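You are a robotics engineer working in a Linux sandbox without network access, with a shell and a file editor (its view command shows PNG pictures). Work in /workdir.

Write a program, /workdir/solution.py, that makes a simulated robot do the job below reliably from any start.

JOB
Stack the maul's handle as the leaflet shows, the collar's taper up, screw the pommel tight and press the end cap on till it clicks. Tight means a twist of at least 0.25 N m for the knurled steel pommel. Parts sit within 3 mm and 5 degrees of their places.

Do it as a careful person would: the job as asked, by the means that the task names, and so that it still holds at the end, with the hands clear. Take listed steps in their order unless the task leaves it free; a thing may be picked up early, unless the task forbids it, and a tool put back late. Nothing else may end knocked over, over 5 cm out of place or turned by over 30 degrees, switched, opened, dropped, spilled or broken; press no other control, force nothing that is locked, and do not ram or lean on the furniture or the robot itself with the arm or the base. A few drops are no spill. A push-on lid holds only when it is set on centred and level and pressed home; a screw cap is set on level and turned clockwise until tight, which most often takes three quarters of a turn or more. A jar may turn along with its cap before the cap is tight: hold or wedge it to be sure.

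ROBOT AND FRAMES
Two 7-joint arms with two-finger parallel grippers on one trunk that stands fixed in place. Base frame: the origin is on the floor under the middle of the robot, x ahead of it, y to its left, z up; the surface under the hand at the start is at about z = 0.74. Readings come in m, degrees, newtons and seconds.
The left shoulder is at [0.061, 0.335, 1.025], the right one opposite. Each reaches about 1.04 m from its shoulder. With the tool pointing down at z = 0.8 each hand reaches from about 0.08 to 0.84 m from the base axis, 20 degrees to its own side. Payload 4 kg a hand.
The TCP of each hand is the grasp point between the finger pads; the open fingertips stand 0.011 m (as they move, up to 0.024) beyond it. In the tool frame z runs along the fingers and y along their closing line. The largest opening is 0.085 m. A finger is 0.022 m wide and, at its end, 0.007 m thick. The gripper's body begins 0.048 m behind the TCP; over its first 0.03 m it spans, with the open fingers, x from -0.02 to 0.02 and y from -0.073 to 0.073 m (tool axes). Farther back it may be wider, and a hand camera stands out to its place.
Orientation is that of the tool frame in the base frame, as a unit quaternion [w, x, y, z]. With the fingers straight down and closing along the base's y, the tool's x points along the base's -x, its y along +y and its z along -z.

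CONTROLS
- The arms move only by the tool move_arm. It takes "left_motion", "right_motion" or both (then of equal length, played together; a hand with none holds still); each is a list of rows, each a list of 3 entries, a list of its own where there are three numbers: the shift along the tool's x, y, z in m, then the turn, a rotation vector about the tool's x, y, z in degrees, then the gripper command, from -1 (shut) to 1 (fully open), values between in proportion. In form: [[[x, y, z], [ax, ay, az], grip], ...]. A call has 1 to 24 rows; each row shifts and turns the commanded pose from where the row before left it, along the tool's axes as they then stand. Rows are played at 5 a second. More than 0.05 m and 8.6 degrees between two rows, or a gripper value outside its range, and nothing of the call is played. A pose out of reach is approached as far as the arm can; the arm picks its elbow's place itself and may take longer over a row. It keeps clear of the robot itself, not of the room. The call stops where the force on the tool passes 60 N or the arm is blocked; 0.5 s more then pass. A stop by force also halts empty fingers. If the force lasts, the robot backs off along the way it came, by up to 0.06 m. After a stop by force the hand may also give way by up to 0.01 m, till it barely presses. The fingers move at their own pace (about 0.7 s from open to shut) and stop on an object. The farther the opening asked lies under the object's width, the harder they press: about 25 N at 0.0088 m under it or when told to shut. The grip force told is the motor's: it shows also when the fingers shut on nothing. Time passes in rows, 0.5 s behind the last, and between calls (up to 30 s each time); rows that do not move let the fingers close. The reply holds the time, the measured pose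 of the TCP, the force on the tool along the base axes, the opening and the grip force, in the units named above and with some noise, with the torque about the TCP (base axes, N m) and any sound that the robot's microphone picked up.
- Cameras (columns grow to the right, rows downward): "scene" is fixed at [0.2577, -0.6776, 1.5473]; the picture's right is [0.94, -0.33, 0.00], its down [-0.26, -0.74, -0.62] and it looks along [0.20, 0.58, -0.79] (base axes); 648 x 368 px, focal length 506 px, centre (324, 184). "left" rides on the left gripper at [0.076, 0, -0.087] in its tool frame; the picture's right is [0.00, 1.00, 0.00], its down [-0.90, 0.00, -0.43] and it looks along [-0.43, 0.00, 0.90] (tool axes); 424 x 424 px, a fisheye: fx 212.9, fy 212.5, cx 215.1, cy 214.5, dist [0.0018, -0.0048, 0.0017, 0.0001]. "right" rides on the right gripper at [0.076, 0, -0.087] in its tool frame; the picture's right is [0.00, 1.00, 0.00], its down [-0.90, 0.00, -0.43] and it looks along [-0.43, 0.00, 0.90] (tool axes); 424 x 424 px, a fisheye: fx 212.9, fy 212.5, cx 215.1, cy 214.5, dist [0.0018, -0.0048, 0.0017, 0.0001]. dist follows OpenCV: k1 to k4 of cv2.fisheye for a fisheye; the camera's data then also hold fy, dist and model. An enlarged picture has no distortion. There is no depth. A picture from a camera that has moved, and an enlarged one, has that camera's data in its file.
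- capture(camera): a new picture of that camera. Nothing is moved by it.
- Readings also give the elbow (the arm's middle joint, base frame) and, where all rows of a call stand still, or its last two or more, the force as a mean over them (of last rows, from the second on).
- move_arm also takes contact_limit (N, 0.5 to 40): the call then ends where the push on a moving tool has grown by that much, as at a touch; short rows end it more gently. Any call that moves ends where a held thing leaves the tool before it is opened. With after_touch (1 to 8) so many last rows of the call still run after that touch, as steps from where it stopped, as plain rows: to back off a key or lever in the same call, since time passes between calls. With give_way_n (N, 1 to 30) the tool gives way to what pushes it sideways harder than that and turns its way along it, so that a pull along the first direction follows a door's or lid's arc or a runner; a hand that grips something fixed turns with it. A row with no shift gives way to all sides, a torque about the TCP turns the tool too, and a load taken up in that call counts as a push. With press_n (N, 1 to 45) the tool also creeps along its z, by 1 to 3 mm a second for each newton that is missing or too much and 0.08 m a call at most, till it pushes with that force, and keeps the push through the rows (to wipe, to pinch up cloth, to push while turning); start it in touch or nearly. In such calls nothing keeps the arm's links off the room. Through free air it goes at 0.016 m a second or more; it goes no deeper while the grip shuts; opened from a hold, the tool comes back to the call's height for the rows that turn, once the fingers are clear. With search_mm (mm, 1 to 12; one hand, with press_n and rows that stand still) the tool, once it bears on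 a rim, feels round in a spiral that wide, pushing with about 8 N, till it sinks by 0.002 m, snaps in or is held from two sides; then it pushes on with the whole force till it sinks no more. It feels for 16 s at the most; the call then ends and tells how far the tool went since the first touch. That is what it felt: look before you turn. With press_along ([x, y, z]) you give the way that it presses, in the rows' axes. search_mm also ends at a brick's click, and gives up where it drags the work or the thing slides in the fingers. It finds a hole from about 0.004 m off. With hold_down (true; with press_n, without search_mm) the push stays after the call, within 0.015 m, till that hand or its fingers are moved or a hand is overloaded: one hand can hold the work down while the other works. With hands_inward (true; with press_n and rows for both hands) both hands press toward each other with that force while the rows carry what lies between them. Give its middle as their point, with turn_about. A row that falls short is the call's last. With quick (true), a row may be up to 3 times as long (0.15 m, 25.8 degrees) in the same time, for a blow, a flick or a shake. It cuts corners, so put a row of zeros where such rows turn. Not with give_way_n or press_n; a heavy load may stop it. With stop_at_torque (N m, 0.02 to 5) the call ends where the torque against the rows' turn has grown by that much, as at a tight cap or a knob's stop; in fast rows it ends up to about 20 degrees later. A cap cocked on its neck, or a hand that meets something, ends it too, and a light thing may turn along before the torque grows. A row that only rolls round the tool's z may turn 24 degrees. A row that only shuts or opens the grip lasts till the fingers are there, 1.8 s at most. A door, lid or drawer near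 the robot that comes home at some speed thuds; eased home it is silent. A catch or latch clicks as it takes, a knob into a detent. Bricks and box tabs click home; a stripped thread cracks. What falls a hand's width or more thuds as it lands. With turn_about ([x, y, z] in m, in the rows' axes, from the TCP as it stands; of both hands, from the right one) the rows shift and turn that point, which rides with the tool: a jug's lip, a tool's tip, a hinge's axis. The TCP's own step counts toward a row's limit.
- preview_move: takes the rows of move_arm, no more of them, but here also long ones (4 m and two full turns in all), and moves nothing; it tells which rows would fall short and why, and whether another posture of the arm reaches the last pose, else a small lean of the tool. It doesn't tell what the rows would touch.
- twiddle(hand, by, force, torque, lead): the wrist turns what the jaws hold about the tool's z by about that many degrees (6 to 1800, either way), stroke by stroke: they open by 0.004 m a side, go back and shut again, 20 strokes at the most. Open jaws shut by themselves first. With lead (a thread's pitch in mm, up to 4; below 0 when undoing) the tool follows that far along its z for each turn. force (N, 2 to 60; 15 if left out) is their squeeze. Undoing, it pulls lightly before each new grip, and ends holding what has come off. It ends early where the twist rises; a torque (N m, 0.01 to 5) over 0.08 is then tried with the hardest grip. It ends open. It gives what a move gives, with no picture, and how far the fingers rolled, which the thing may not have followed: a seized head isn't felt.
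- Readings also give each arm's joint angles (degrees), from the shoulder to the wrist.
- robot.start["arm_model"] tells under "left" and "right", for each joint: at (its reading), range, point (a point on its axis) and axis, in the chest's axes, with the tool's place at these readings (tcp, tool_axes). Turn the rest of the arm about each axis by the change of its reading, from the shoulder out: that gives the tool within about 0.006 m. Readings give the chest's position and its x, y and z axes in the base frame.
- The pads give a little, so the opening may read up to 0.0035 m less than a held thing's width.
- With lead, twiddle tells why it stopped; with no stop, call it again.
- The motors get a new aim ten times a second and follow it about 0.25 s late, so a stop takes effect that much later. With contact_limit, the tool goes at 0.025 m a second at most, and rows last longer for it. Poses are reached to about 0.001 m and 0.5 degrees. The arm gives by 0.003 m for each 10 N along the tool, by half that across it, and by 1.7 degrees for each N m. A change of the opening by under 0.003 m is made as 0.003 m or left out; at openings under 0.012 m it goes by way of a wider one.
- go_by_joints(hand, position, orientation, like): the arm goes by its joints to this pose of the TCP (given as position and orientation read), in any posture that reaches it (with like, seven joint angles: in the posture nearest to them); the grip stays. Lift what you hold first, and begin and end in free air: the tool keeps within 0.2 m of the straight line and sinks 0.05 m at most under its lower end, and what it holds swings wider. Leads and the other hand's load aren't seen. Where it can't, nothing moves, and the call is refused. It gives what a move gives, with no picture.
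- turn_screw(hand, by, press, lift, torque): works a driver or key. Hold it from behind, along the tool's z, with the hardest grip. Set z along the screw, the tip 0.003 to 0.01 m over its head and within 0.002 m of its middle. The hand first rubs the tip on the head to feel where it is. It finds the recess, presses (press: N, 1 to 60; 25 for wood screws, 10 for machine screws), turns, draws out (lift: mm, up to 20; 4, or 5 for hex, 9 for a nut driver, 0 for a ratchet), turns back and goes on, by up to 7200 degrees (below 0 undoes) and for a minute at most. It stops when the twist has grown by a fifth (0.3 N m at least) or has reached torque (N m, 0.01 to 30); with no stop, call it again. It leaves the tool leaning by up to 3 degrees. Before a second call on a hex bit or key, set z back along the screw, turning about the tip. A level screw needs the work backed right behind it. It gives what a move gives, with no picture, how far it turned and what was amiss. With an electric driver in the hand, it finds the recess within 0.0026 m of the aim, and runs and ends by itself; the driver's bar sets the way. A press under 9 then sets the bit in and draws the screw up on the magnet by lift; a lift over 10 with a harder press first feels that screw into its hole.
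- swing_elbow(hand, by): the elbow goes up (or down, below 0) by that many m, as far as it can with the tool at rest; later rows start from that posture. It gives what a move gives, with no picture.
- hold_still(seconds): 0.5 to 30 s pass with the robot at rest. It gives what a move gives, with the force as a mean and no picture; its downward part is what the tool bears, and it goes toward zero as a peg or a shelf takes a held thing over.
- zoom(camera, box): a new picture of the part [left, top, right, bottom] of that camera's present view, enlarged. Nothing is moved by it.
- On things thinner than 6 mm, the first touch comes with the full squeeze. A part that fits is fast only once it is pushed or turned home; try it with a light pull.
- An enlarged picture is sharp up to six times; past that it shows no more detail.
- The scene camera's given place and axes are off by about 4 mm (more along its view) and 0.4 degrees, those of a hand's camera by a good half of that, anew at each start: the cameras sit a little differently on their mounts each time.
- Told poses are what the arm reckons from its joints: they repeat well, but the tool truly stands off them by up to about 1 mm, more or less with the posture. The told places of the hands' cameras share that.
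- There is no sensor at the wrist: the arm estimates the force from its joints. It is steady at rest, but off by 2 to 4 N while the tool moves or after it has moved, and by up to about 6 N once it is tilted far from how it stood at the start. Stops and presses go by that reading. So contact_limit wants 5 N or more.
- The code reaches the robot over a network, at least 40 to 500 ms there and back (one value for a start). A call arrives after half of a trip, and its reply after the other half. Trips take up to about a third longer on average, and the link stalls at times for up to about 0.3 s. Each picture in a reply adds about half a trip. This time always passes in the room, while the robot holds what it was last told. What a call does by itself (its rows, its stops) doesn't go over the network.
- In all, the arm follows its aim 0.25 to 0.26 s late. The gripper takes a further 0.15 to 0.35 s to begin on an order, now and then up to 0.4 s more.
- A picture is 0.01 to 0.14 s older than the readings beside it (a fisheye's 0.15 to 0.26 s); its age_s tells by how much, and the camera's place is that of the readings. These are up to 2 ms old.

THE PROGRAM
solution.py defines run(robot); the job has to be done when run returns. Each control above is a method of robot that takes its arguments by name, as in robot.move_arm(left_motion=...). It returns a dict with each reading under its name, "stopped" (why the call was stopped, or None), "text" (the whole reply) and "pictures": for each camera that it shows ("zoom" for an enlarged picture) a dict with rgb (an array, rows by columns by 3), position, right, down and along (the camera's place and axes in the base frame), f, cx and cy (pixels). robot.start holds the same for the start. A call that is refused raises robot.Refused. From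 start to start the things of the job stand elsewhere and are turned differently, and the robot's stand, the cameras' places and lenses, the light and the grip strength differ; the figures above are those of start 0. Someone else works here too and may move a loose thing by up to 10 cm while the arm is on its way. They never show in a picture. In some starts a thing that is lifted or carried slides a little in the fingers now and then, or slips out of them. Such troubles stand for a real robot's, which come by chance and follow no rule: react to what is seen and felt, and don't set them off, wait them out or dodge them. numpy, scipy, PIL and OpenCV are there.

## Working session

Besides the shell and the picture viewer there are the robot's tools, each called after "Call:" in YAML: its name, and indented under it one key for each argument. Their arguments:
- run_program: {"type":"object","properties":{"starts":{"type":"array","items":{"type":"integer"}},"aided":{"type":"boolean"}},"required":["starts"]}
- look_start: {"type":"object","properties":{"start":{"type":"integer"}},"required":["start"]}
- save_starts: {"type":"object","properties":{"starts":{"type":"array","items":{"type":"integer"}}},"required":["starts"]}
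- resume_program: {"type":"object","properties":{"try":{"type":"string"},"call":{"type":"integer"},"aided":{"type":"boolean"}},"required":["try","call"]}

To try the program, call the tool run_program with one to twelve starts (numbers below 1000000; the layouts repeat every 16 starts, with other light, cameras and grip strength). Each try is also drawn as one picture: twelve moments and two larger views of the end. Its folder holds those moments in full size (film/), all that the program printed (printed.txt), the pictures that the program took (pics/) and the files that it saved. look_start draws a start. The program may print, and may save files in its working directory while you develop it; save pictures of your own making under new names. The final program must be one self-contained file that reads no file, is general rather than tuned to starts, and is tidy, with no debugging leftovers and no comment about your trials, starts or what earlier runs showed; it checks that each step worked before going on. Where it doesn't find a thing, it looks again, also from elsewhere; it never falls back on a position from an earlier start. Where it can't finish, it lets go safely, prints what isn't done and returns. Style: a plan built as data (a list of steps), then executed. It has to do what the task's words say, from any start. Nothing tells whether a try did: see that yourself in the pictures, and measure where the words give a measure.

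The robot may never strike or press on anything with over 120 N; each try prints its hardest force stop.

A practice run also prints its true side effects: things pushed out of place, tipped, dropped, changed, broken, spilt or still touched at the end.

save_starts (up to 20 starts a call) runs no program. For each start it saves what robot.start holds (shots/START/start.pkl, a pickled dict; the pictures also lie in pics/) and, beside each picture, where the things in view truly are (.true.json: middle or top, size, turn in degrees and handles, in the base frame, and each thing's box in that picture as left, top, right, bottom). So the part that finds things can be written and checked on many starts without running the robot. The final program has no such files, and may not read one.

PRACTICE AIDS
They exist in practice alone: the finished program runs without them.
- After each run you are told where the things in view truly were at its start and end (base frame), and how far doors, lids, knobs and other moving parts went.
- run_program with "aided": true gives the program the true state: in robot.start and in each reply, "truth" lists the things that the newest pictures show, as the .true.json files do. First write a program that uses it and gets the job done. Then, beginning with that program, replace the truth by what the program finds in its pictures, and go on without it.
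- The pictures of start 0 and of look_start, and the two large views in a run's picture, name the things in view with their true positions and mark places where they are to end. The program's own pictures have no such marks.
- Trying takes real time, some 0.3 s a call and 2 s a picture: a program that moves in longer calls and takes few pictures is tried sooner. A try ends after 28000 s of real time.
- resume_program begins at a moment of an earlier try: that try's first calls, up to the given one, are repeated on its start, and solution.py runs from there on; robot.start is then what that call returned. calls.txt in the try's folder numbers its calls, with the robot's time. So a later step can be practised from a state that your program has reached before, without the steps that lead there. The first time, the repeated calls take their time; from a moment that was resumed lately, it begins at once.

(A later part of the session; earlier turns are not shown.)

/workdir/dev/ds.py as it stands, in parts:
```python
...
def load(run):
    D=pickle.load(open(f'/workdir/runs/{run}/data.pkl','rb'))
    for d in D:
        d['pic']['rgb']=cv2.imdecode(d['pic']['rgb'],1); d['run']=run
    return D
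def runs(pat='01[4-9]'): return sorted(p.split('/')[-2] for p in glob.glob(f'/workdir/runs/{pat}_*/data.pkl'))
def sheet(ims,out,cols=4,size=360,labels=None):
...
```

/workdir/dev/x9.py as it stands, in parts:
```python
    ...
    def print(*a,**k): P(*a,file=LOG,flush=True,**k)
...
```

View /workdir/v/a.png

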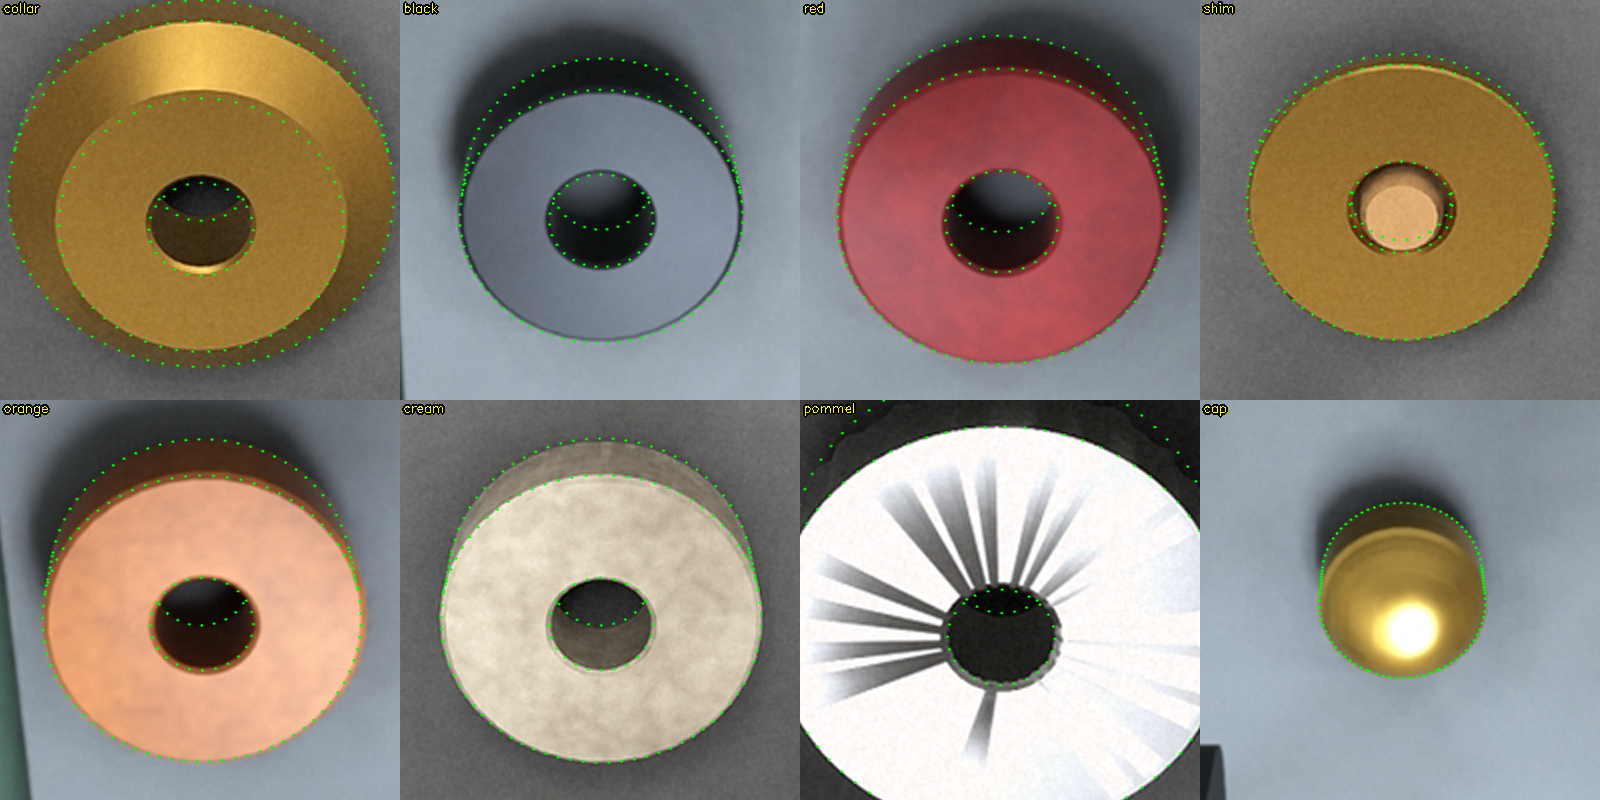

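```bash
cd /workdir; ls; ls src dev; cat src/10_head.py src/20_shapes.py
```

```text
dev
mont.py
pics
runs
shots
solution.py
src
start0
truth_tab.py
v
dev:
base.py
ds.py
grid.py
lib.py
t1.py
x1.py
x2.py
x3.py
x4.py
x5.py
x6.py
x7.py
x8.py
x9.py

src:
10_head.py
20_shapes.py
30_view.py
"""Assembles the leather-handled maul: stacks the handle, screws the pommel tight and presses the cap on."""
import math
from dataclasses import dataclass, field

import cv2
import numpy as np
from scipy import ndimage
from scipy.spatial.transform import Rotation

MM = 0.001
UP = np.array([0.0, 0.0, 1.0])
TABLE_Z = 0.740
BOARD_Z = 0.754
BOARD_HALF = np.array([0.17, 0.36])
SHIM_RISE = 0.008
HEAD_HEIGHT = 0.072
TANG_HEIGHT = 0.193


def unit(vector):
    return np.asarray(vector, float) / np.linalg.norm(vector)


def apart(a, b):
    """Distance between two places as seen from above."""
    return math.hypot(a[0] - b[0], a[1] - b[1])


def at_height(point, z):
    return np.array([point[0], point[1], z])


def heading(degrees):
    return np.array([math.cos(math.radians(degrees)), math.sin(math.radians(degrees)), 0.0])


def bearing(vector):
    return math.degrees(math.atan2(vector[1], vector[0]))


def turn(vector_degrees):
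    return Rotation.from_rotvec(vector_degrees, degrees=True).as_matrix()


def tilt_of(axis):
    return math.degrees(math.acos(np.clip(axis[2], -1.0, 1.0)))


# ---------------------------------------------------------------- shapes

class Shape:
    """A turned solid, given by its section: (radius, height) corners in mm, counter-clockwise."""

    CELL = 0.25 * MM

    def __init__(self, section, unsure=(0.0, 0.0)):
        corners = np.array(section, float) * MM
        self.radius, self.height = corners.max(axis=0)
        self.corners = corners - [0.0, self.height / 2]
        self.unsure = np.array(unsure) - self.height / 2
        sides = np.roll(corners, -1, axis=0) - corners
        self.normals = np.c_[sides[:, 1], -sides[:, 0]] / np.linalg.norm(sides, axis=1)[:, None]
        cells = np.round(corners / self.CELL).astype(np.int32) + [0, 2]
        solid = np.zeros(cells.max(axis=0)[::-1] + 3, np.uint8)
        self.solid = cv2.erode(cv2.fillPoly(solid, [cells], 1), np.ones((5, 5), np.uint8)) > 0

    def hides(self, points, eye):
        """Which of the points, in the shape's own axes, lie behind it as seen from the eye."""
        rays = eye - points
        rays /= np.linalg.norm(rays, axis=1)[:, None]
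        steps = np.geomspace(0.8 * MM, math.hypot(2 * self.radius, self.height), 36)
        probes = points[:, None] + rays[:, None] * steps[:, None]
        rows = np.clip((probes[..., 2] + self.height / 2) / self.CELL + 2.5, 0, self.solid.shape[0] - 1)
        columns = np.minimum(np.hypot(probes[..., 0], probes[..., 1]) / self.CELL + 0.5, self.solid.shape[1] - 1)
        return self.solid[rows.astype(int), columns.astype(int)].any(axis=1)

    def outline(self, centre, axis, eye):
        """Points on the edges that the eye sees, and the edges' directions there."""
        toward = eye - centre
        across = unit(np.cross(axis, toward + 1e-6))
        frame = np.c_[np.cross(across, axis), across, axis]
        eye = toward @ frame
        spacing = self.radius / 12
        points, tangents = [], []
        for i, (r, z) in enumerate(self.corners):
            normal, next_corner = self.normals[i], self.corners[(i + 1) % len(self.corners)]
            if r > 0:
                angles = np.linspace(0, 2 * np.pi, max(24, int(2 * np.pi * r / spacing)), endpoint=False)
                c, s = np.cos(angles), np.sin(angles)
                before, after = (n[0] * (eye[0] * c - r) + n[1] * (eye[2] - z) > 0
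                                 for n in (self.normals[i - 1], normal))
                crease = self.normals[i - 1] @ normal < 0.8
                seen = (before ^ after) | (before & after & crease)
                points.append(np.c_[r * c, r * s, np.full_like(c, z)][seen])
                tangents.append(np.c_[-s, c, 0 * c][seen])
            graze = (r - normal[1] * (eye[2] - z) / normal[0]) / eye[0] if normal[0] > 0.05 else 2.0
            if abs(graze) < 1:
                side = next_corner - (r, z)
                count = max(1, int(np.linalg.norm(side) / spacing))
                line = (r, z) + side * ((np.arange(count) + 0.5) / count)[:, None]
                for s in (math.sqrt(1 - graze ** 2), -math.sqrt(1 - graze ** 2)):
                    points.append(np.c_[line[:, 0] * graze, line[:, 0] * s, line[:, 1]])
                    tangents.append(np.tile(unit([side[0] * graze, side[0] * s, side[1]]), (count, 1)))
        points, tangents = np.vstack(points), np.vstack(tangents)
        keep = ~self.hides(points, eye) & ~((points[:, 2] > self.unsure[0]) & (points[:, 2] < self.unsure[1]))
        return centre + points[keep] @ frame.T, tangents[keep] @ frame.T


def ring(radius, height, bore=5.5):
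    return Shape([(bore, 0), (radius, 0), (radius, height), (bore, height)])


SHAPES = {
    "collar": Shape([(5.5, 0), (21, 0), (21, 6.5), (15, 13), (5.5, 13)]),
    "black": ring(15, 9),
    "red": ring(16, 9),
    "orange": ring(17, 11),
    "cream": ring(17, 11),
    "shim": ring(16.5, 3),
    "pommel": ring(18.2, 13, bore=4.3),
    "cap": Shape([(0, 0), (9, 0), (9, 7), (7.9, 9.2), (5.9, 11.3), (3.2, 12.6), (0, 13)]),
}


def maul_shape(stacked):
    """The head with its tang and the given parts on it; the loose parts' own edges are left out."""
    section = [(0, 0), (29, 0), (29, 68), (27, 70), (23.5, 70), (23.5, 72)]
    z = HEAD_HEIGHT / MM
    for kind in stacked:
        radius, height = SHAPES[kind].radius / MM - 0.01 * len(section), SHAPES[kind].height / MM
        section += [(radius, z), (radius, z + height)]
        z += height
    unsure = (HEAD_HEIGHT + MM / 10, (z + 0.1) * MM) if stacked else (0.0, 0.0)
    if z < 169:
        section += [(4.75, z), (4.75, 170)]
        z = 170
    if z < 191:
        section += [(4, z), (4, 192), (3, 193)]
    return Shape(section + [(0, max(z, TANG_HEIGHT / MM))], unsure)
```

```bash
cd /workdir; cat src/30_view.py; cat dev/lib.py dev/ds.py dev/t1.py
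```

```text
# ---------------------------------------------------------------- pictures

class Camera:
    """Where a camera stands and how it maps the room to pixels."""

    def __init__(self, data, shift=0.0):
        self.eye = np.asarray(data["position"], float) + shift
        self.axes = np.c_[data["right"], data["down"], data["along"]]
        self.focal = np.array([data["f"], data.get("fy", data["f"])])
        self.middle = np.array([data["cx"], data["cy"]])
        self.fisheye = data.get("model") == "fisheye"
        self.dist = data.get("dist")

    def project(self, points):
        local = (np.asarray(points) - self.eye) @ self.axes
        if not self.fisheye:
            return self.middle + self.focal * local[..., :2] / np.maximum(local[..., 2:], 1e-3)
        off_axis = np.linalg.norm(local[..., :2], axis=-1, keepdims=True) + 1e-9
        angle = np.arctan2(off_axis, local[..., 2:])
        angle = angle * (1 + sum(k * angle ** (2 * i + 2) for i, k in enumerate(self.dist)))
        return self.middle + self.focal * local[..., :2] * angle / off_axis

    def on_level(self, point, z):
        """Where the line of sight through the point meets the level z."""
        return self.eye + (point - self.eye) * (z - self.eye[2]) / (point[2] - self.eye[2])


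def sample(image, pixels):
    """The image's values at the given pixels, which may have any leading shape."""
    flat = np.asarray(pixels, np.float32).reshape(-1, 2)
    width = min(len(flat), 1024)
    padded = np.resize(flat, (-(-len(flat) // width), width, 2))
    values = cv2.remap(image, padded, None, cv2.INTER_LINEAR, borderMode=cv2.BORDER_REPLICATE)
    return values.reshape(-1, *image.shape[2:])[:len(flat)].reshape(*np.shape(pixels)[:-1], *image.shape[2:])


def edge_tensor(rgb, blur):
    """Per pixel the three numbers that give the colour edge's strength across any direction."""
    smooth = cv2.GaussianBlur(np.log(rgb.astype(np.float32) + 30), (0, 0), blur)
    gx, gy = (cv2.Sobel(smooth, -1, dx, 1 - dx, scale=1 / 8) for dx in (1, 0))
    return np.dstack([(gx * gx).mean(axis=2), (gx * gy).mean(axis=2), (gy * gy).mean(axis=2)])


def strength_across(tensor, normals):
    nx, ny = normals[..., 0], normals[..., 1]
    return np.sqrt(np.maximum(tensor[..., 0] * nx * nx + 2 * tensor[..., 1] * nx * ny + tensor[..., 2] * ny * ny, 0))


class View(Camera):
    """A picture, with the means to lay the edges of a model onto it."""

    def __init__(self, picture, shift=0.0):
        super().__init__(picture, shift)
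        self.rgb = np.ascontiguousarray(picture["rgb"])
        self.tensor = edge_tensor(self.rgb, 1.0)
        self.faint = 0.008 + 1.5 * float(np.median(np.sqrt(self.tensor[..., 0] + self.tensor[..., 2])))

    def shows(self, pixels, margin=2):
        size = np.array(self.rgb.shape[1::-1])
        inside = ((pixels >= margin) & (pixels < size - margin)).all(axis=-1)
        return inside & (np.linalg.norm(pixels - size / 2, axis=-1) < 0.52 * size[0]) if self.fisheye else inside

    def trace(self, points, tangents):
        """The pixels of edge points and the edges' normals in the picture."""
        pixels = self.project(points)
        along = self.project(points + 1e-4 * tangents) - pixels
        normals = along[:, ::-1] * [1, -1]
        return pixels, normals / (np.linalg.norm(normals, axis=1)[:, None] + 1e-12)

    def strength(self, pixels, normals):
        return strength_across(sample(self.tensor, pixels), normals) * self.shows(pixels)

    def agreement(self, points, tangents):
        """From 0 to 1: how much of the model's outline lies on sharp edges of the picture."""
        pixels, normals = self.trace(points, tangents)
        steps = np.array([-4.0, -0.6, 0.0, 0.6, 4.0])
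        across = self.strength(pixels[:, None] + normals[:, None] * steps[:, None], normals[:, None])
        along = self.strength(pixels, normals[:, ::-1] * [1, -1])
        ridge = across[:, 1:4].max(axis=1) - np.maximum(across[:, [0, 4]].mean(axis=1), 0.7 * along)
        ridge = np.maximum(ridge, 0)
        return float(np.mean(ridge / (ridge + self.faint)))

    def slide(self, points, tangents, ways, reach):
        """The shift along two ways, up to the reach, that lays the outline best on the edges, and its worth."""
        pixels, normals = self.trace(points, tangents)
        rates = np.stack([(self.project(points + 1e-4 * way) - pixels) / 1e-4 for way in ways])
        count = int(min(reach * np.linalg.norm(rates, axis=2).mean(axis=1).max() / 1.5, 22)) + 1
        steps = np.linspace(-reach, reach, 2 * count + 1)
        shifts = np.stack(np.meshgrid(steps, steps), axis=-1).reshape(-1, 2)
        few = slice(None, None, max(1, len(points) // 70))
        edges = self.strength(pixels[few] + np.einsum("sw,wnk->snk", shifts, rates[:, few]), normals[few])
        worth = (edges / (edges + 2 * self.faint)).mean(axis=1)
        return shifts[worth.argmax()] @ np.array(ways), float(worth.max())

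    def snap(self, points, tangents, motions, slack, spans=(5, 4, 3, 2, 2), first=0.0):
        """Amounts of the given small motions of the points that put them on the nearest edges.

        Each motion is an array like the points; slack is how far each may plausibly go."""
        motions, amounts = np.array(motions), np.zeros(len(motions)) + first
        stiffness = np.diag(1 / np.square(slack))
        for span in spans:
            moved = points + np.tensordot(amounts, motions, 1)
            pixels, normals = self.trace(moved, tangents)
            steps = np.arange(-span - 0.5, span + 0.75, 0.5)
            edges = self.strength(pixels[:, None] + normals[:, None] * steps[:, None], normals[:, None])
            peaks = (edges[:, 1:-1] > edges[:, :-2]) & (edges[:, 1:-1] >= edges[:, 2:])
            best = 1 + (np.sqrt(edges[:, 1:-1]) * peaks * np.exp(-0.5 * (steps[1:-1] / span) ** 2)).argmax(axis=1)
            low, top, high = (edges[np.arange(len(best)), best + k] for k in (-1, 0, 1))
            gaps = steps[best] + np.clip(0.25 * (high - low) / np.maximum(2 * top - low - high, 1e-9), -0.5, 0.5)
            trust = peaks.any(axis=1) * top ** 2 / (top ** 2 + self.faint ** 2)
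            rates = ((self.project(moved + 1e-4 * motions) - pixels) / 1e-4 * normals).sum(axis=2).T
            change = np.zeros(len(motions))
            for _ in range(4):
                weights = 0.25 * trust / (1 + ((gaps - rates @ change) / (0.4 * span)) ** 2)
                change = np.linalg.solve(rates.T @ (weights[:, None] * rates) + stiffness,
                                         rates.T @ (weights * gaps) - stiffness @ amounts)
            amounts += change
        return amounts

    def fit(self, shape, centre, axis, reach, height_slack, tilt_slack):
        """The shape's centre, axis and agreement after moving it onto the picture's edges."""
        level = np.eye(3)[:2]
        if reach:
            centre = centre + self.slide(*shape.outline(centre, axis, self.eye), level, reach)[0]
        start = centre
        for spans in ((5, 4, 3), (3, 2, 2)):
            points, tangents = shape.outline(centre, axis, self.eye)
            points = points + (start - centre)
            hinges = np.linalg.svd(axis[None])[2][1:]
            motions = [np.broadcast_to(way, points.shape) for way in np.eye(3)]
            motions += [np.cross(hinge, points - start) for hinge in hinges]
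            slack = [0.02, 0.02, height_slack] + [math.radians(tilt_slack)] * 2
            first = np.r_[centre - start, 0, 0]
            amounts = self.snap(points, tangents, motions, slack, spans, first)
            centre, axis = start + amounts[:3], turn(np.degrees(amounts[3:] @ hinges)) @ axis
        return centre, axis, self.agreement(*shape.outline(centre, axis, self.eye))


import glob
from ds import *
for _f in sorted(glob.glob('/workdir/src/[1-4]*.py')): exec(compile(open(_f).read(),_f,'exec'))
def draw(v,pts,img=None,col=(0,255,0),k=2):
    if img is None: img=cv2.resize(v.rgb,None,fx=k,fy=k,interpolation=cv2.INTER_CUBIC)
    for u in v.project(pts): cv2.circle(img,(int((u[0]+.5)*k*8-4),int((u[1]+.5)*k*8-4)),6,col,-1,cv2.LINE_AA,3)
    return img
def kind_of(t):
    for k in SHAPES:
        if k in t['name']: return k
def target(d,zmin=0,zmax=0.8):
    p=d['pose'][0]
    u=[t for t in d['truth'] if d['name'] in t['name'] and zmin<t['centre'][2]<zmax]
    return min(u,key=lambda t:apart(t['centre'],p)) if u else None
import pickle,cv2,numpy as np,glob
def load(run):
    D=pickle.load(open(f'/workdir/runs/{run}/data.pkl','rb'))
    for d in D:
        d['pic']['rgb']=cv2.imdecode(d['pic']['rgb'],1); d['run']=run
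    return D
def runs(pat='01[4-9]'): return sorted(p.split('/')[-2] for p in glob.glob(f'/workdir/runs/{pat}_*/data.pkl'))
def sheet(ims,out,cols=4,size=360,labels=None):
    o=[]
    for k,i in enumerate(ims):
        i=np.ascontiguousarray(i[:,:,::-1]); h,w=i.shape[:2]; s=size/max(h,w)
        i=cv2.resize(i,(int(w*s),int(h*s)),interpolation=cv2.INTER_AREA if s<1 else cv2.INTER_CUBIC)
        o.append(i)
    hh=max(i.shape[0] for i in o); ww=max(i.shape[1] for i in o); oo=[]
    for k,i in enumerate(o):
        c=np.zeros((hh,ww,3),np.uint8); c[:i.shape[0],:i.shape[1]]=i
        if labels: cv2.putText(c,str(labels[k]),(3,12),0,0.42,(0,0,0),3); cv2.putText(c,str(labels[k]),(3,12),0,0.42,(0,255,255),1)
        oo.append(c)
    while len(oo)%cols: oo.append(np.zeros_like(oo[0]))
    cv2.imwrite('/workdir/v/'+out,np.vstack([np.hstack(oo[i:i+cols]) for i in range(0,len(oo),cols)]))
from lib import *
D=load('015_start107')
M=[np.c_[d['pic']['right'],d['pic']['down'],d['pic']['along']].T@d['pose'][1] for d in D]
print(np.mean(M,0).round(4),np.std(M,0).max())
print(np.mean([d['pose'][1].T@(d['pic']['position']-d['pose'][0]) for d in D],0))
ims=[];lab=[]
for d in D:
    if d['tag']=='hover' and d['name'] not in lab:
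        v=View(d['pic']); t=target(d); S=SHAPES[d['name']]
        c,a,s=v.fit(S,np.array(t['centre']),UP,0.006,0.003,0.1)
        print(d['name'],d['arm'],(d['pose'][1].T@(c-t['centre'])*1000).round(1),round(s,2),round(v.faint,3))
        u=v.project(c).astype(int)*2
        ims.append(draw(v,S.outline(c,a,v.eye)[0])[max(0,u[1]-200):u[1]+200,max(0,u[0]-200):u[0]+200]); lab.append(d['name'])
sheet(ims,'a.png',4,400,lab)
```

```bash
cd /workdir; cat dev/base.py dev/x9.py
```

```text
import numpy as np, cv2, pickle, math
from scipy.spatial.transform import Rotation as Rot
DOWN=np.diag([-1.,1.,-1.])
def qmat(q): return Rot.from_quat([q[1],q[2],q[3],q[0]]).as_matrix()
def rz(a): return Rot.from_euler('z',a,degrees=True).as_matrix()
def ry(a): return Rot.from_euler('y',a,degrees=True).as_matrix()
def rx(a): return Rot.from_euler('x',a,degrees=True).as_matrix()
class B:
    def __init__(s,robot):
        s.r=robot; s.last=robot.start; s.grip={'left':1.,'right':1.}; s.n=0; s.log=[]
    def pose(s,h): return np.array(s.last[h+'_position']),qmat(s.last[h+'_orientation'])
    def call(s,name,**k):
        r=getattr(s.r,name)(**k)
        if 'left_position' in r: s.last=r
        return r
    def rows(s,h,p,R,step=0.045,ang=8.):
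        p0,R0=s.pose(h)
        if R is None: R=R0
        rv=Rot.from_matrix(R0.T@R).as_rotvec(degrees=True)
        n=max(1,int(math.ceil(max(np.linalg.norm(p-p0)/step,np.linalg.norm(rv)/ang))))
        out=[]
        for i in range(n):
            Ri=R0@Rot.from_rotvec(rv*i/n,degrees=True).as_matrix()
            out.append([(Ri.T@(p-p0)/n).tolist(),(rv/n).tolist(),s.grip[h]])
        return out
    def go(s,h,p,R=None,step=0.045,ang=8.,**k):
        rows=s.rows(h,np.array(p,float),R,step,ang)
        for i in range(0,len(rows),24):
            r=s.call('move_arm',**{h+'_motion':rows[i:i+24]},**k)
            if r['stopped']: print('STOP',r['stopped']); break
        return r
    def setgrip(s,h,g):
        s.grip[h]=g
        return s.call('move_arm',**{h+'_motion':[[[0,0,0],[0,0,0],g]]})
    def show(s,h,tag=''):
        l=s.last
        print(tag,h,'t',l['clock'],'p',l[h+'_position'],'q',l[h+'_orientation'],'F',l[h+'_ft_force'],'M',l[h+'_moment'],'open',l[h+'_opening'],l[h+'_finger_force'],l['stopped'])
    def truth(s,name):
        return [t for t in s.r.start['truth'] if name in t['name']]
def proj(pic,P):
    d=np.array(P)-pic['position']; x,y,z=d@pic['right'],d@pic['down'],d@pic['along']
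    if pic.get('model')=='fisheye':
        r=math.hypot(x,y); th=math.atan2(r,z)
        return pic['cx']+pic['f']*th*x/r, pic['cy']+pic['fy']*th*y/r
    return pic['cx']+pic['f']*x/z, pic['cy']+pic['f']*y/z
def zoom_at(b,h,P,half):
    p,R=b.pose(h)
    pic=dict(position=p+R@[0.076,0,-0.087],right=R@[0,1,0],down=R@[-0.9024,0,-0.4309],along=R@[-0.4309,0,0.9024],model='fisheye',f=212.9,fy=212.5,cx=215.1,cy=214.5)
    u,v=proj(pic,P)
    return b.r.zoom(camera=h,box=[int(u-half),int(v-half),int(u-half)+2*half,int(v-half)+2*half])['pictures']['zoom']
SH={'left':np.array([0.061,0.335,1.025]),'right':np.array([0.061,-0.335,1.025])}
def azim(h,p): return math.degrees(math.atan2(p[1]-SH[h][1],p[0]-SH[h][0]))
def ori(yaw,pitch=0): return rz(yaw)@DOWN@ry(pitch)
def quat(R):
    q=Rot.from_matrix(R).as_quat(); return [q[3],q[0],q[1],q[2]]
def tipz(o): return 0.011+math.sqrt(0.0575**2-(0.037-(0.085-o)/2)**2)-0.044
def gcmd(o): return float(np.clip(o/0.085*2-1,-1,1))
def yaw_now(b,h):
    p,R=b.pose(h); y=math.degrees(math.atan2(-R[0,1],R[1,1])); c=azim(h,p)+180
    return c+(y-c+180)%360-180
def goy(b,h,p,yaw=None,step=0.045,**k):
    p=np.array(p,float); p0,R0=b.pose(h); y0=yaw_now(b,h)
    if yaw is None: yaw=y0
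    n=max(1,int(math.ceil(max(np.linalg.norm(p-p0)/step,abs(yaw-y0)/8))))
    rows=[];Rp=R0
    for i in range(1,n+1):
        Rn=ori(y0+(yaw-y0)*i/n)
        rows.append([(Rp.T@(p-p0)/n).tolist(),Rot.from_matrix(Rp.T@Rn).as_rotvec(degrees=True).tolist(),b.grip[h]]); Rp=Rn
    for i in range(0,n,24):
        r=b.call('move_arm',**{h+'_motion':rows[i:i+24]},**k)
        if r['stopped']: print('STOP',r['stopped']); break
    e=b.pose(h)[0]-p
    if np.linalg.norm(e)>0.0015: print('short',h,np.round(e,4),b.last[h+'_joint angles'])
    ex=[k for k in r if k not in b.r.start and 'joints allow' not in k]
    if ex: print({k:r[k] for k in ex})
    return r
def home(b):
    for h,s in(('left',1),('right',-1)):
        p=np.array([0.40,0.36*s,1.10]); 
        try:
            r=b.call('go_by_joints',hand=h,position=p.tolist(),orientation=quat(ori(azim(h,p)+180)),like=[0,10,0,85,0,85,0])
            print(h,r['clock'],r[h+'_joint angles'],r['stopped'])
        except b.r.Refused as e: print('REF',h,e)
KEYS=['stopped','text','clock','pictures','chest position','chest axes']+[h+'_'+k for h in('left','right') for k in('position','orientation','ft_force','moment','opening','finger_force','joint angles','elbow')]
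def extra(b,r):
    print('   ',{k:r[k] for k in r if k not in KEYS and 'allow' not in k and 'mean' not in k and k!='truth'})
def tr(b,h='left',tag=''):
    r2=b.r.capture(camera=h)
    print('   ',tag,[(t['name'][:9],t['centre'],t.get('yaw'),t.get('tilt')) for t in r2['truth'] if 'pommel' in t['name'] or 'head' in t['name'] or 'cap' in t['name']])
ORDER=['collar','black','red','shim','orange','cream','orange','cream','shim','red','black','pommel','cap']
PY={'left':90,'right':270}
def nominal(b,h):
    p,R=b.pose(h)
    return dict(position=p+R@[0.076,0,-0.087],right=R@[0,1,0],down=R@[-0.9024,0,-0.4309],along=R@[-0.4309,0,0.9024],model='fisheye',f=212.9,fy=212.5,cx=215.1,cy=214.5)
DATA=[]; WORLD={}
def snap(b,h,tag,pts=None,**meta):
    if pts is None:
        r=b.r.capture(camera=h); pic=r['pictures'][h]
    else:
        c=nominal(b,h); uv=np.array([proj(c,P) for P in pts]); lo=np.clip(uv.min(0),0,423); hi=np.clip(uv.max(0),1,424)
        r=b.r.zoom(camera=h,box=[int(lo[0]),int(lo[1]),int(hi[0]),int(hi[1])]); pic=r['pictures']['zoom']
    pic=dict(pic); pic['rgb']=cv2.imencode('.png',pic['rgb'])[1]
    DATA.append(dict(tag=tag,arm=h,pic=pic,pose=b.pose(h),opening=b.last[h+'_opening'],truth=r['truth'],clock=b.last['clock'],**meta))
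    return r['truth']
def sq(c,a,bb=None):
    bb=bb or a
    return [np.array(c)+[i*a,j*bb,0] for i in(-1,0,1) for j in(-1,0,1) if (i==0)!=(j==0)]
def boxd(q,x0,x1,y): return math.hypot(max(x0-q[0],q[0]-x1,0),max(abs(q[1])-y,0))
def choose_yaw(h,c,H,others,o,along=None):
    mid=azim(h,c)+180; best=None
    for y in np.arange(mid-140,mid+141,5):
        R=ori(y); q=R.T@(H-c)
        cl=min(math.hypot(q[0],q[1])-0.042-0.019,boxd(q,-0.02,0.02,0.07)-0.029,boxd(q,-0.055,0.1,0.018)-0.019,boxd(q,0,0.08,0.047)-0.019)
        for P,r in others:
            q=R.T@(P-c); cl=min(cl,2*(boxd(q,-0.012,0.012,o/2+0.012)-r))
        s=min(cl,0.025)*1000-abs(y-PY[h])*0.01
        if along is not None: s-=abs((y+90)%180-90)
        if best is None or s>best[0]: best=(s,y,cl)
    return best[1]
def run(robot):
    try: main(robot)
    finally: pickle.dump(DATA,open('data.pkl','wb'))
def main(robot):
    b=B(robot); LOG=open('log.txt','w')
    global print
    P=print
    def print(*a,**k): P(*a,file=LOG,flush=True,**k)
    for h,s in(('left',1),('right',-1)):
        try: r=b.call('go_by_joints',hand=h,position=[0.42,0.30*s,1.10],orientation=quat(ori(180-60*s)),like=[0,10,0,85,0,85,60])
        except robot.Refused as e: P('REF',h,e)
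        print(h,b.last[h+'_joint angles'])
    T={}
    def merge(tt):
        for t in tt:
            if 'centre' in t: T[(t['name'],tuple(t['centre']))]=t
    merge(robot.start['truth'])
    for h,s in(('left',1),('right',-1)):
        goy(b,h,[0.45,0.28*s,1.10],PY[h]); merge(snap(b,h,'raw'))
    bd=[t for t in T.values() if 'board' in t['name']][0]; bc=np.array(bd['centre']); bc[2]=0.76
    def park(h):
        goy(b,h,[0.40,0.42*(1 if h=='left' else -1),1.08],180-(60 if h=='left' else -60))
    park('right')
    for h,s in(('left',1),('right',-1)):
        for off in(0.09,0.29):
            c=bc+[0,s*off,0]
            goy(b,h,[c[0],c[1]+s*0.03,1.09],PY[h]); merge(snap(b,h,'survey',sq(c,0.22,0.18)))
            if off<0.1:
                b.setgrip(h,gcmd(0.045)); p,R=b.pose(h)
                snap(b,h,'fingers',[p+R@q for q in ([0,-0.04,0.01],[0,0.04,0.01],[0.025,0,0.03],[-0.02,0,0])])
                b.setgrip(h,1)
        park(h)
    T=list(T.values()); H=np.array([t for t in T if 'head' in t['name']][0]['centre']); H[2]=0.947
    top=0.826; cur=None
    for n in ORDER:
      if n=='cap' or n=='pommel': pass
      for attempt in range(3):
        cands=[t for t in T if n in t['name']]
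        if not cands: P('no',n); return
        t=cands[0]
        c=np.array(t['centre']); D=t['size'][0]; th=t['size'][2]
        h='left' if c[1]>0 else 'right'
        if cur and cur!=h: park(cur)
        cur=h; b.grip[h]=gcmd(D+0.014)
        for k in range(3):
            y=choose_yaw(h,c,H,[(np.array(u['centre']),u['size'][0]/2) for u in T if u is not t and 'size' in u and u['size'][0]<0.05],D+0.014,along=1 if t['tilt']>10 else None)
            p=b.pose(h)[0]; goy(b,h,[p[0],p[1],max(p[2],1.01)])
            goy(b,h,[c[0],c[1],1.01],y)
            goy(b,h,[c[0],c[1],0.83],y)
            snap(b,h,'hover',sq(c,0.045),name=n)
            tt=snap(b,h,'hoverraw',name=n)
            u=min([u for u in tt if n in u['name'] and u['centre'][2]<0.8],key=lambda u:np.linalg.norm(u['centre']-c))
            d=np.linalg.norm(u['centre']-c); t.update(u); c=np.array(t['centre'])
            if d<0.004: break
            P('MOVED',n,round(d,3),b.last['clock'])
        z0=t['foot_top_z'][0]
        if t['tilt']>10 and t['tilt']<170:
            out=np.sign(c[0]-bc[0]); g=c+[out*0.005,0,0]; zt=0.747+tipz(D)
            goy(b,h,[g[0],g[1],zt+0.02],y); goy(b,h,[g[0],g[1],zt],y,step=0.005,contact_limit=6); b.setgrip(h,-1); b.show(h,'tilted')
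            goy(b,h,[g[0],g[1],zt+0.05],y); snap(b,h,'heldtilt',sq(c+[0,0,0.05],0.035),name=n)
            spots=[np.array([c[0]-out*0.05,c[1]+dy,0.76]) for dy in (0,0.03,-0.03,0.06,-0.06)]
            sp=max(spots,key=lambda s:min(np.linalg.norm((s-u['centre'])[:2]) for u in T if u is not t and 'board' not in u['name']))
            goy(b,h,[sp[0],sp[1],zt+0.05],y); goy(b,h,[sp[0],sp[1],zt+0.0155],y,step=0.01); b.setgrip(h,gcmd(D+0.014)); goy(b,h,[sp[0],sp[1],0.83],y)
            tt=snap(b,h,'hover',sq(sp,0.045),name=n)
            u=min([u for u in tt if n in u['name']],key=lambda u:np.linalg.norm(u['centre']-sp)); t.update(u); P('flattened',u['tilt'],np.round(u['centre']-sp,3))
            continue
        zt=(z0+0.0015 if z0<0.758 else 0.759)+tipz(D)
        goy(b,h,[c[0],c[1],zt+0.015],y,step=0.02)
        goy(b,h,[c[0],c[1],zt],y,step=0.005,contact_limit=6)
        hang=b.pose(h)[0][2]-z0
        b.setgrip(h,-1); b.show(h,n); t0=b.last['clock']
        if abs(b.last[h+'_opening']-D)>0.003: P('EMPTY',n,b.last[h+'_opening'])
        r=goy(b,h,[c[0],c[1],1.02],y)
        if not r['stopped']: r=goy(b,h,[H[0],H[1],1.02],PY[h])
        if r['stopped'] or abs(b.last[h+'_opening']-D)>0.003:
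            P('SLIP',n,r['stopped'],r.get('heard'),round(b.last['clock']-t0,1),b.pose(h)[0],b.last[h+'_opening'])
            b.call('hold_still',seconds=2); tt=snap(b,h,'slipraw',name=n)
            us=[u for u in tt if n in u['name'] and not any(v is not t and v['name']==u['name'] and np.linalg.norm(np.array(v['centre'])-u['centre'])<0.005 for v in T) and np.hypot(*(u['centre']-H)[:2])>0.005]
            P('   now',[(u['centre'],u['tilt']) for u in us],'from',c)
            if not us: return
            t.update(us[0]); continue
        for k in range(3):
            p,R=b.pose(h)
            tt=snap(b,h,'place',[p+R@q for q in([-0.03,0,0.01],[0,0.035,0.02],[0,-0.035,0.02])]+[H*[1,1,0]+[0,0,0.754]+R@[0.04,0,0]],name=n,top=top)
            hd=[u for u in tt if 'head' in u['name']]
            if not hd: hd=[u for u in snap(b,h,'lostraw') if 'head' in u['name']]
            d=np.linalg.norm((hd[0]['centre']-H)[:2]); H[:2]=hd[0]['centre'][:2]
            if d<0.004: break
            P('HEAD MOVED',round(d,3),n,b.last['clock']); goy(b,h,[H[0],H[1],1.02])
        u=[u for u in tt if n in u['name'] and u['centre'][2]>0.96]
        off=np.zeros(3)
        if u:
            off=np.array(u[0]['centre'])-p; off[2]+=hang-th/2
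            if np.abs(off).max()>0.002 or u[0]['tilt']>2: P('SLID',n,np.round(R.T@off,4),u[0]['tilt'])
            else: off*=0
        A=H-off; hang-=off[2]
        goy(b,h,[A[0],A[1],H[2]+hang+0.004],step=0.02)
        r=goy(b,h,[A[0],A[1],H[2]+hang-0.016],step=0.004,contact_limit=6); b.show(h,'thread')
        if n=='cap': break
        if r['stopped'] and n!='pommel': P('BLOCKED',n,r['stopped'][:60],b.pose(h)[0][2]-hang)
        if n!='pommel':
            r=goy(b,h,[A[0],A[1],max(H[2]-0.048+0.004,top+hang+0.002)],step=0.01,contact_limit=6); b.show(h,'low')
        p,R=b.pose(h)
        snap(b,h,'low',[p+R@q for q in([-0.03,0,-0.02],[0,0.035,0.02],[0,-0.035,0.02])]+[H*[1,1,0]+[0,0,0.78]+R@[0.03,0,0]],name=n,top=top)
        r=b.setgrip(h,gcmd(D+0.014))
        if r.get('heard'): P('heard',n,r['heard'])
        goy(b,h,[H[0],H[1],1.01]); top+=th; T.remove(t)
        p,R=b.pose(h)
        snap(b,h,'after',[H+R@q for q in([-0.025,0,0],[0,0.03,0],[0,-0.03,0])]+[H*[1,1,0]+[0,0,0.754]+R@[0.04,0,0]],name=n,top=top)
        break
      else: P('gave up',n); return
    P('done')
```

```bash
cd /workdir/dev; cat > t2.py <<'E'
from lib import *
print(runs())
D=load('015_start103')
ims=[d['pic']['rgb'] for d in D if d['tag'] in('raw','survey','fingers')]
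print([ (d['tag'],d['arm'],d['pic']['rgb'].shape, round(d['pic']['f'])) for d in D if d['tag'] in('raw','survey','fingers')])
sheet(ims,'a.png',4,424)
for t in D[0]['truth']: print(t)
E
python t2.py | cut -c1-330
```

```text
['014_start19', '014_start21', '015_start100', '015_start102', '015_start103', '015_start104', '015_start105', '015_start106', '015_start107', '015_start108']
[('raw', 'left', (424, 424, 3), 213), ('raw', 'right', (424, 424, 3), 213), ('survey', 'left', (424, 424, 3), 304), ('fingers', 'left', (424, 424, 3), 612), ('survey', 'left', (424, 424, 3), 308), ('survey', 'right', (424, 424, 3), 307), ('fingers', 'right', (424, 424, 3), 612), ('survey', 'right', (424, 424, 3), 307)]
{'name': 'maul head', 'centre': [0.541, 0.027, 0.851], 'size': [0.058, 0.058, 0.193], 'yaw': 81.0, 'tilt': 0, 'foot_top_z': [0.754, 0.947]}
{'name': 'brass collar', 'centre': [0.445, -0.305, 0.76], 'size': [0.042, 0.042, 0.013], 'yaw': 119.0, 'tilt': 0, 'foot_top_z': [0.754, 0.767]}
{'name': 'black leather washer', 'centre': [0.617, 0.163, 0.758], 'size': [0.03, 0.03, 0.009], 'yaw': 164.0, 'tilt': 0, 'foot_top_z': [0.754, 0.763]}
{'name': 'red leather washer', 'centre': [0.438, -0.115, 0.758], 'size': [0.032, 0.032, 0.009], 'yaw': 36.0, 'tilt': 0, 'foot_top_z': [0.754, 0.763]}
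{'name': 'brass shim', 'centre': [0.465, -0.243, 0.763], 'size': [0.033, 0.033, 0.003], 'yaw': -91.0, 'tilt': 0, 'foot_top_z': [0.762, 0.765]}
{'name': 'orange leather washer', 'centre': [0.614, 0.03, 0.759], 'size': [0.034, 0.034, 0.011], 'yaw': 162.0, 'tilt': 0, 'foot_top_z': [0.754, 0.765]}
{'name': 'cream leather washer', 'centre': [0.466, 0.022, 0.759], 'size': [0.034, 0.034, 0.011], 'yaw': -38.0, 'tilt': 0, 'foot_top_z': [0.754, 0.765]}
{'name': 'orange leather washer', 'centre': [0.572, -0.256, 0.759], 'size': [0.034, 0.034, 0.011], 'yaw': 24.0, 'tilt': 0, 'foot_top_z': [0.754, 0.765]}
{'name': 'cream leather washer', 'centre': [0.412, 0.203, 0.759], 'size': [0.034, 0.034, 0.011], 'yaw': -148.0, 'tilt': 0, 'foot_top_z': [0.754, 0.765]}
{'name': 'brass shim', 'centre': [0.474, 0.127, 0.763], 'size': [0.033, 0.033, 0.003], 'yaw': -91.0, 'tilt': 0, 'foot_top_z': [0.762, 0.765]}
{'name': 'red leather washer', 'centre': [0.55, 0.249, 0.758], 'size': [0.032, 0.032, 0.009], 'yaw': -160.0, 'tilt': 0, 'foot_top_z': [0.754, 0.763]}
{'name': 'black leather washer', 'centre': [0.651, -0.04, 0.758], 'size': [0.03, 0.03, 0.009], 'yaw': 161.0, 'tilt': 0, 'foot_top_z': [0.754, 0.763]}
{'name': 'knurled steel pommel', 'centre': [0.38, -0.067, 0.76], 'size': [0.037, 0.037, 0.013], 'yaw': -178.0, 'tilt': 0, 'foot_top_z': [0.754, 0.767]}
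{'name': 'brass end cap', 'centre': [0.523, -0.174, 0.76], 'size': [0.018, 0.018, 0.013], 'yaw': -139.0, 'tilt': 0, 'foot_top_z': [0.754, 0.767]}
```

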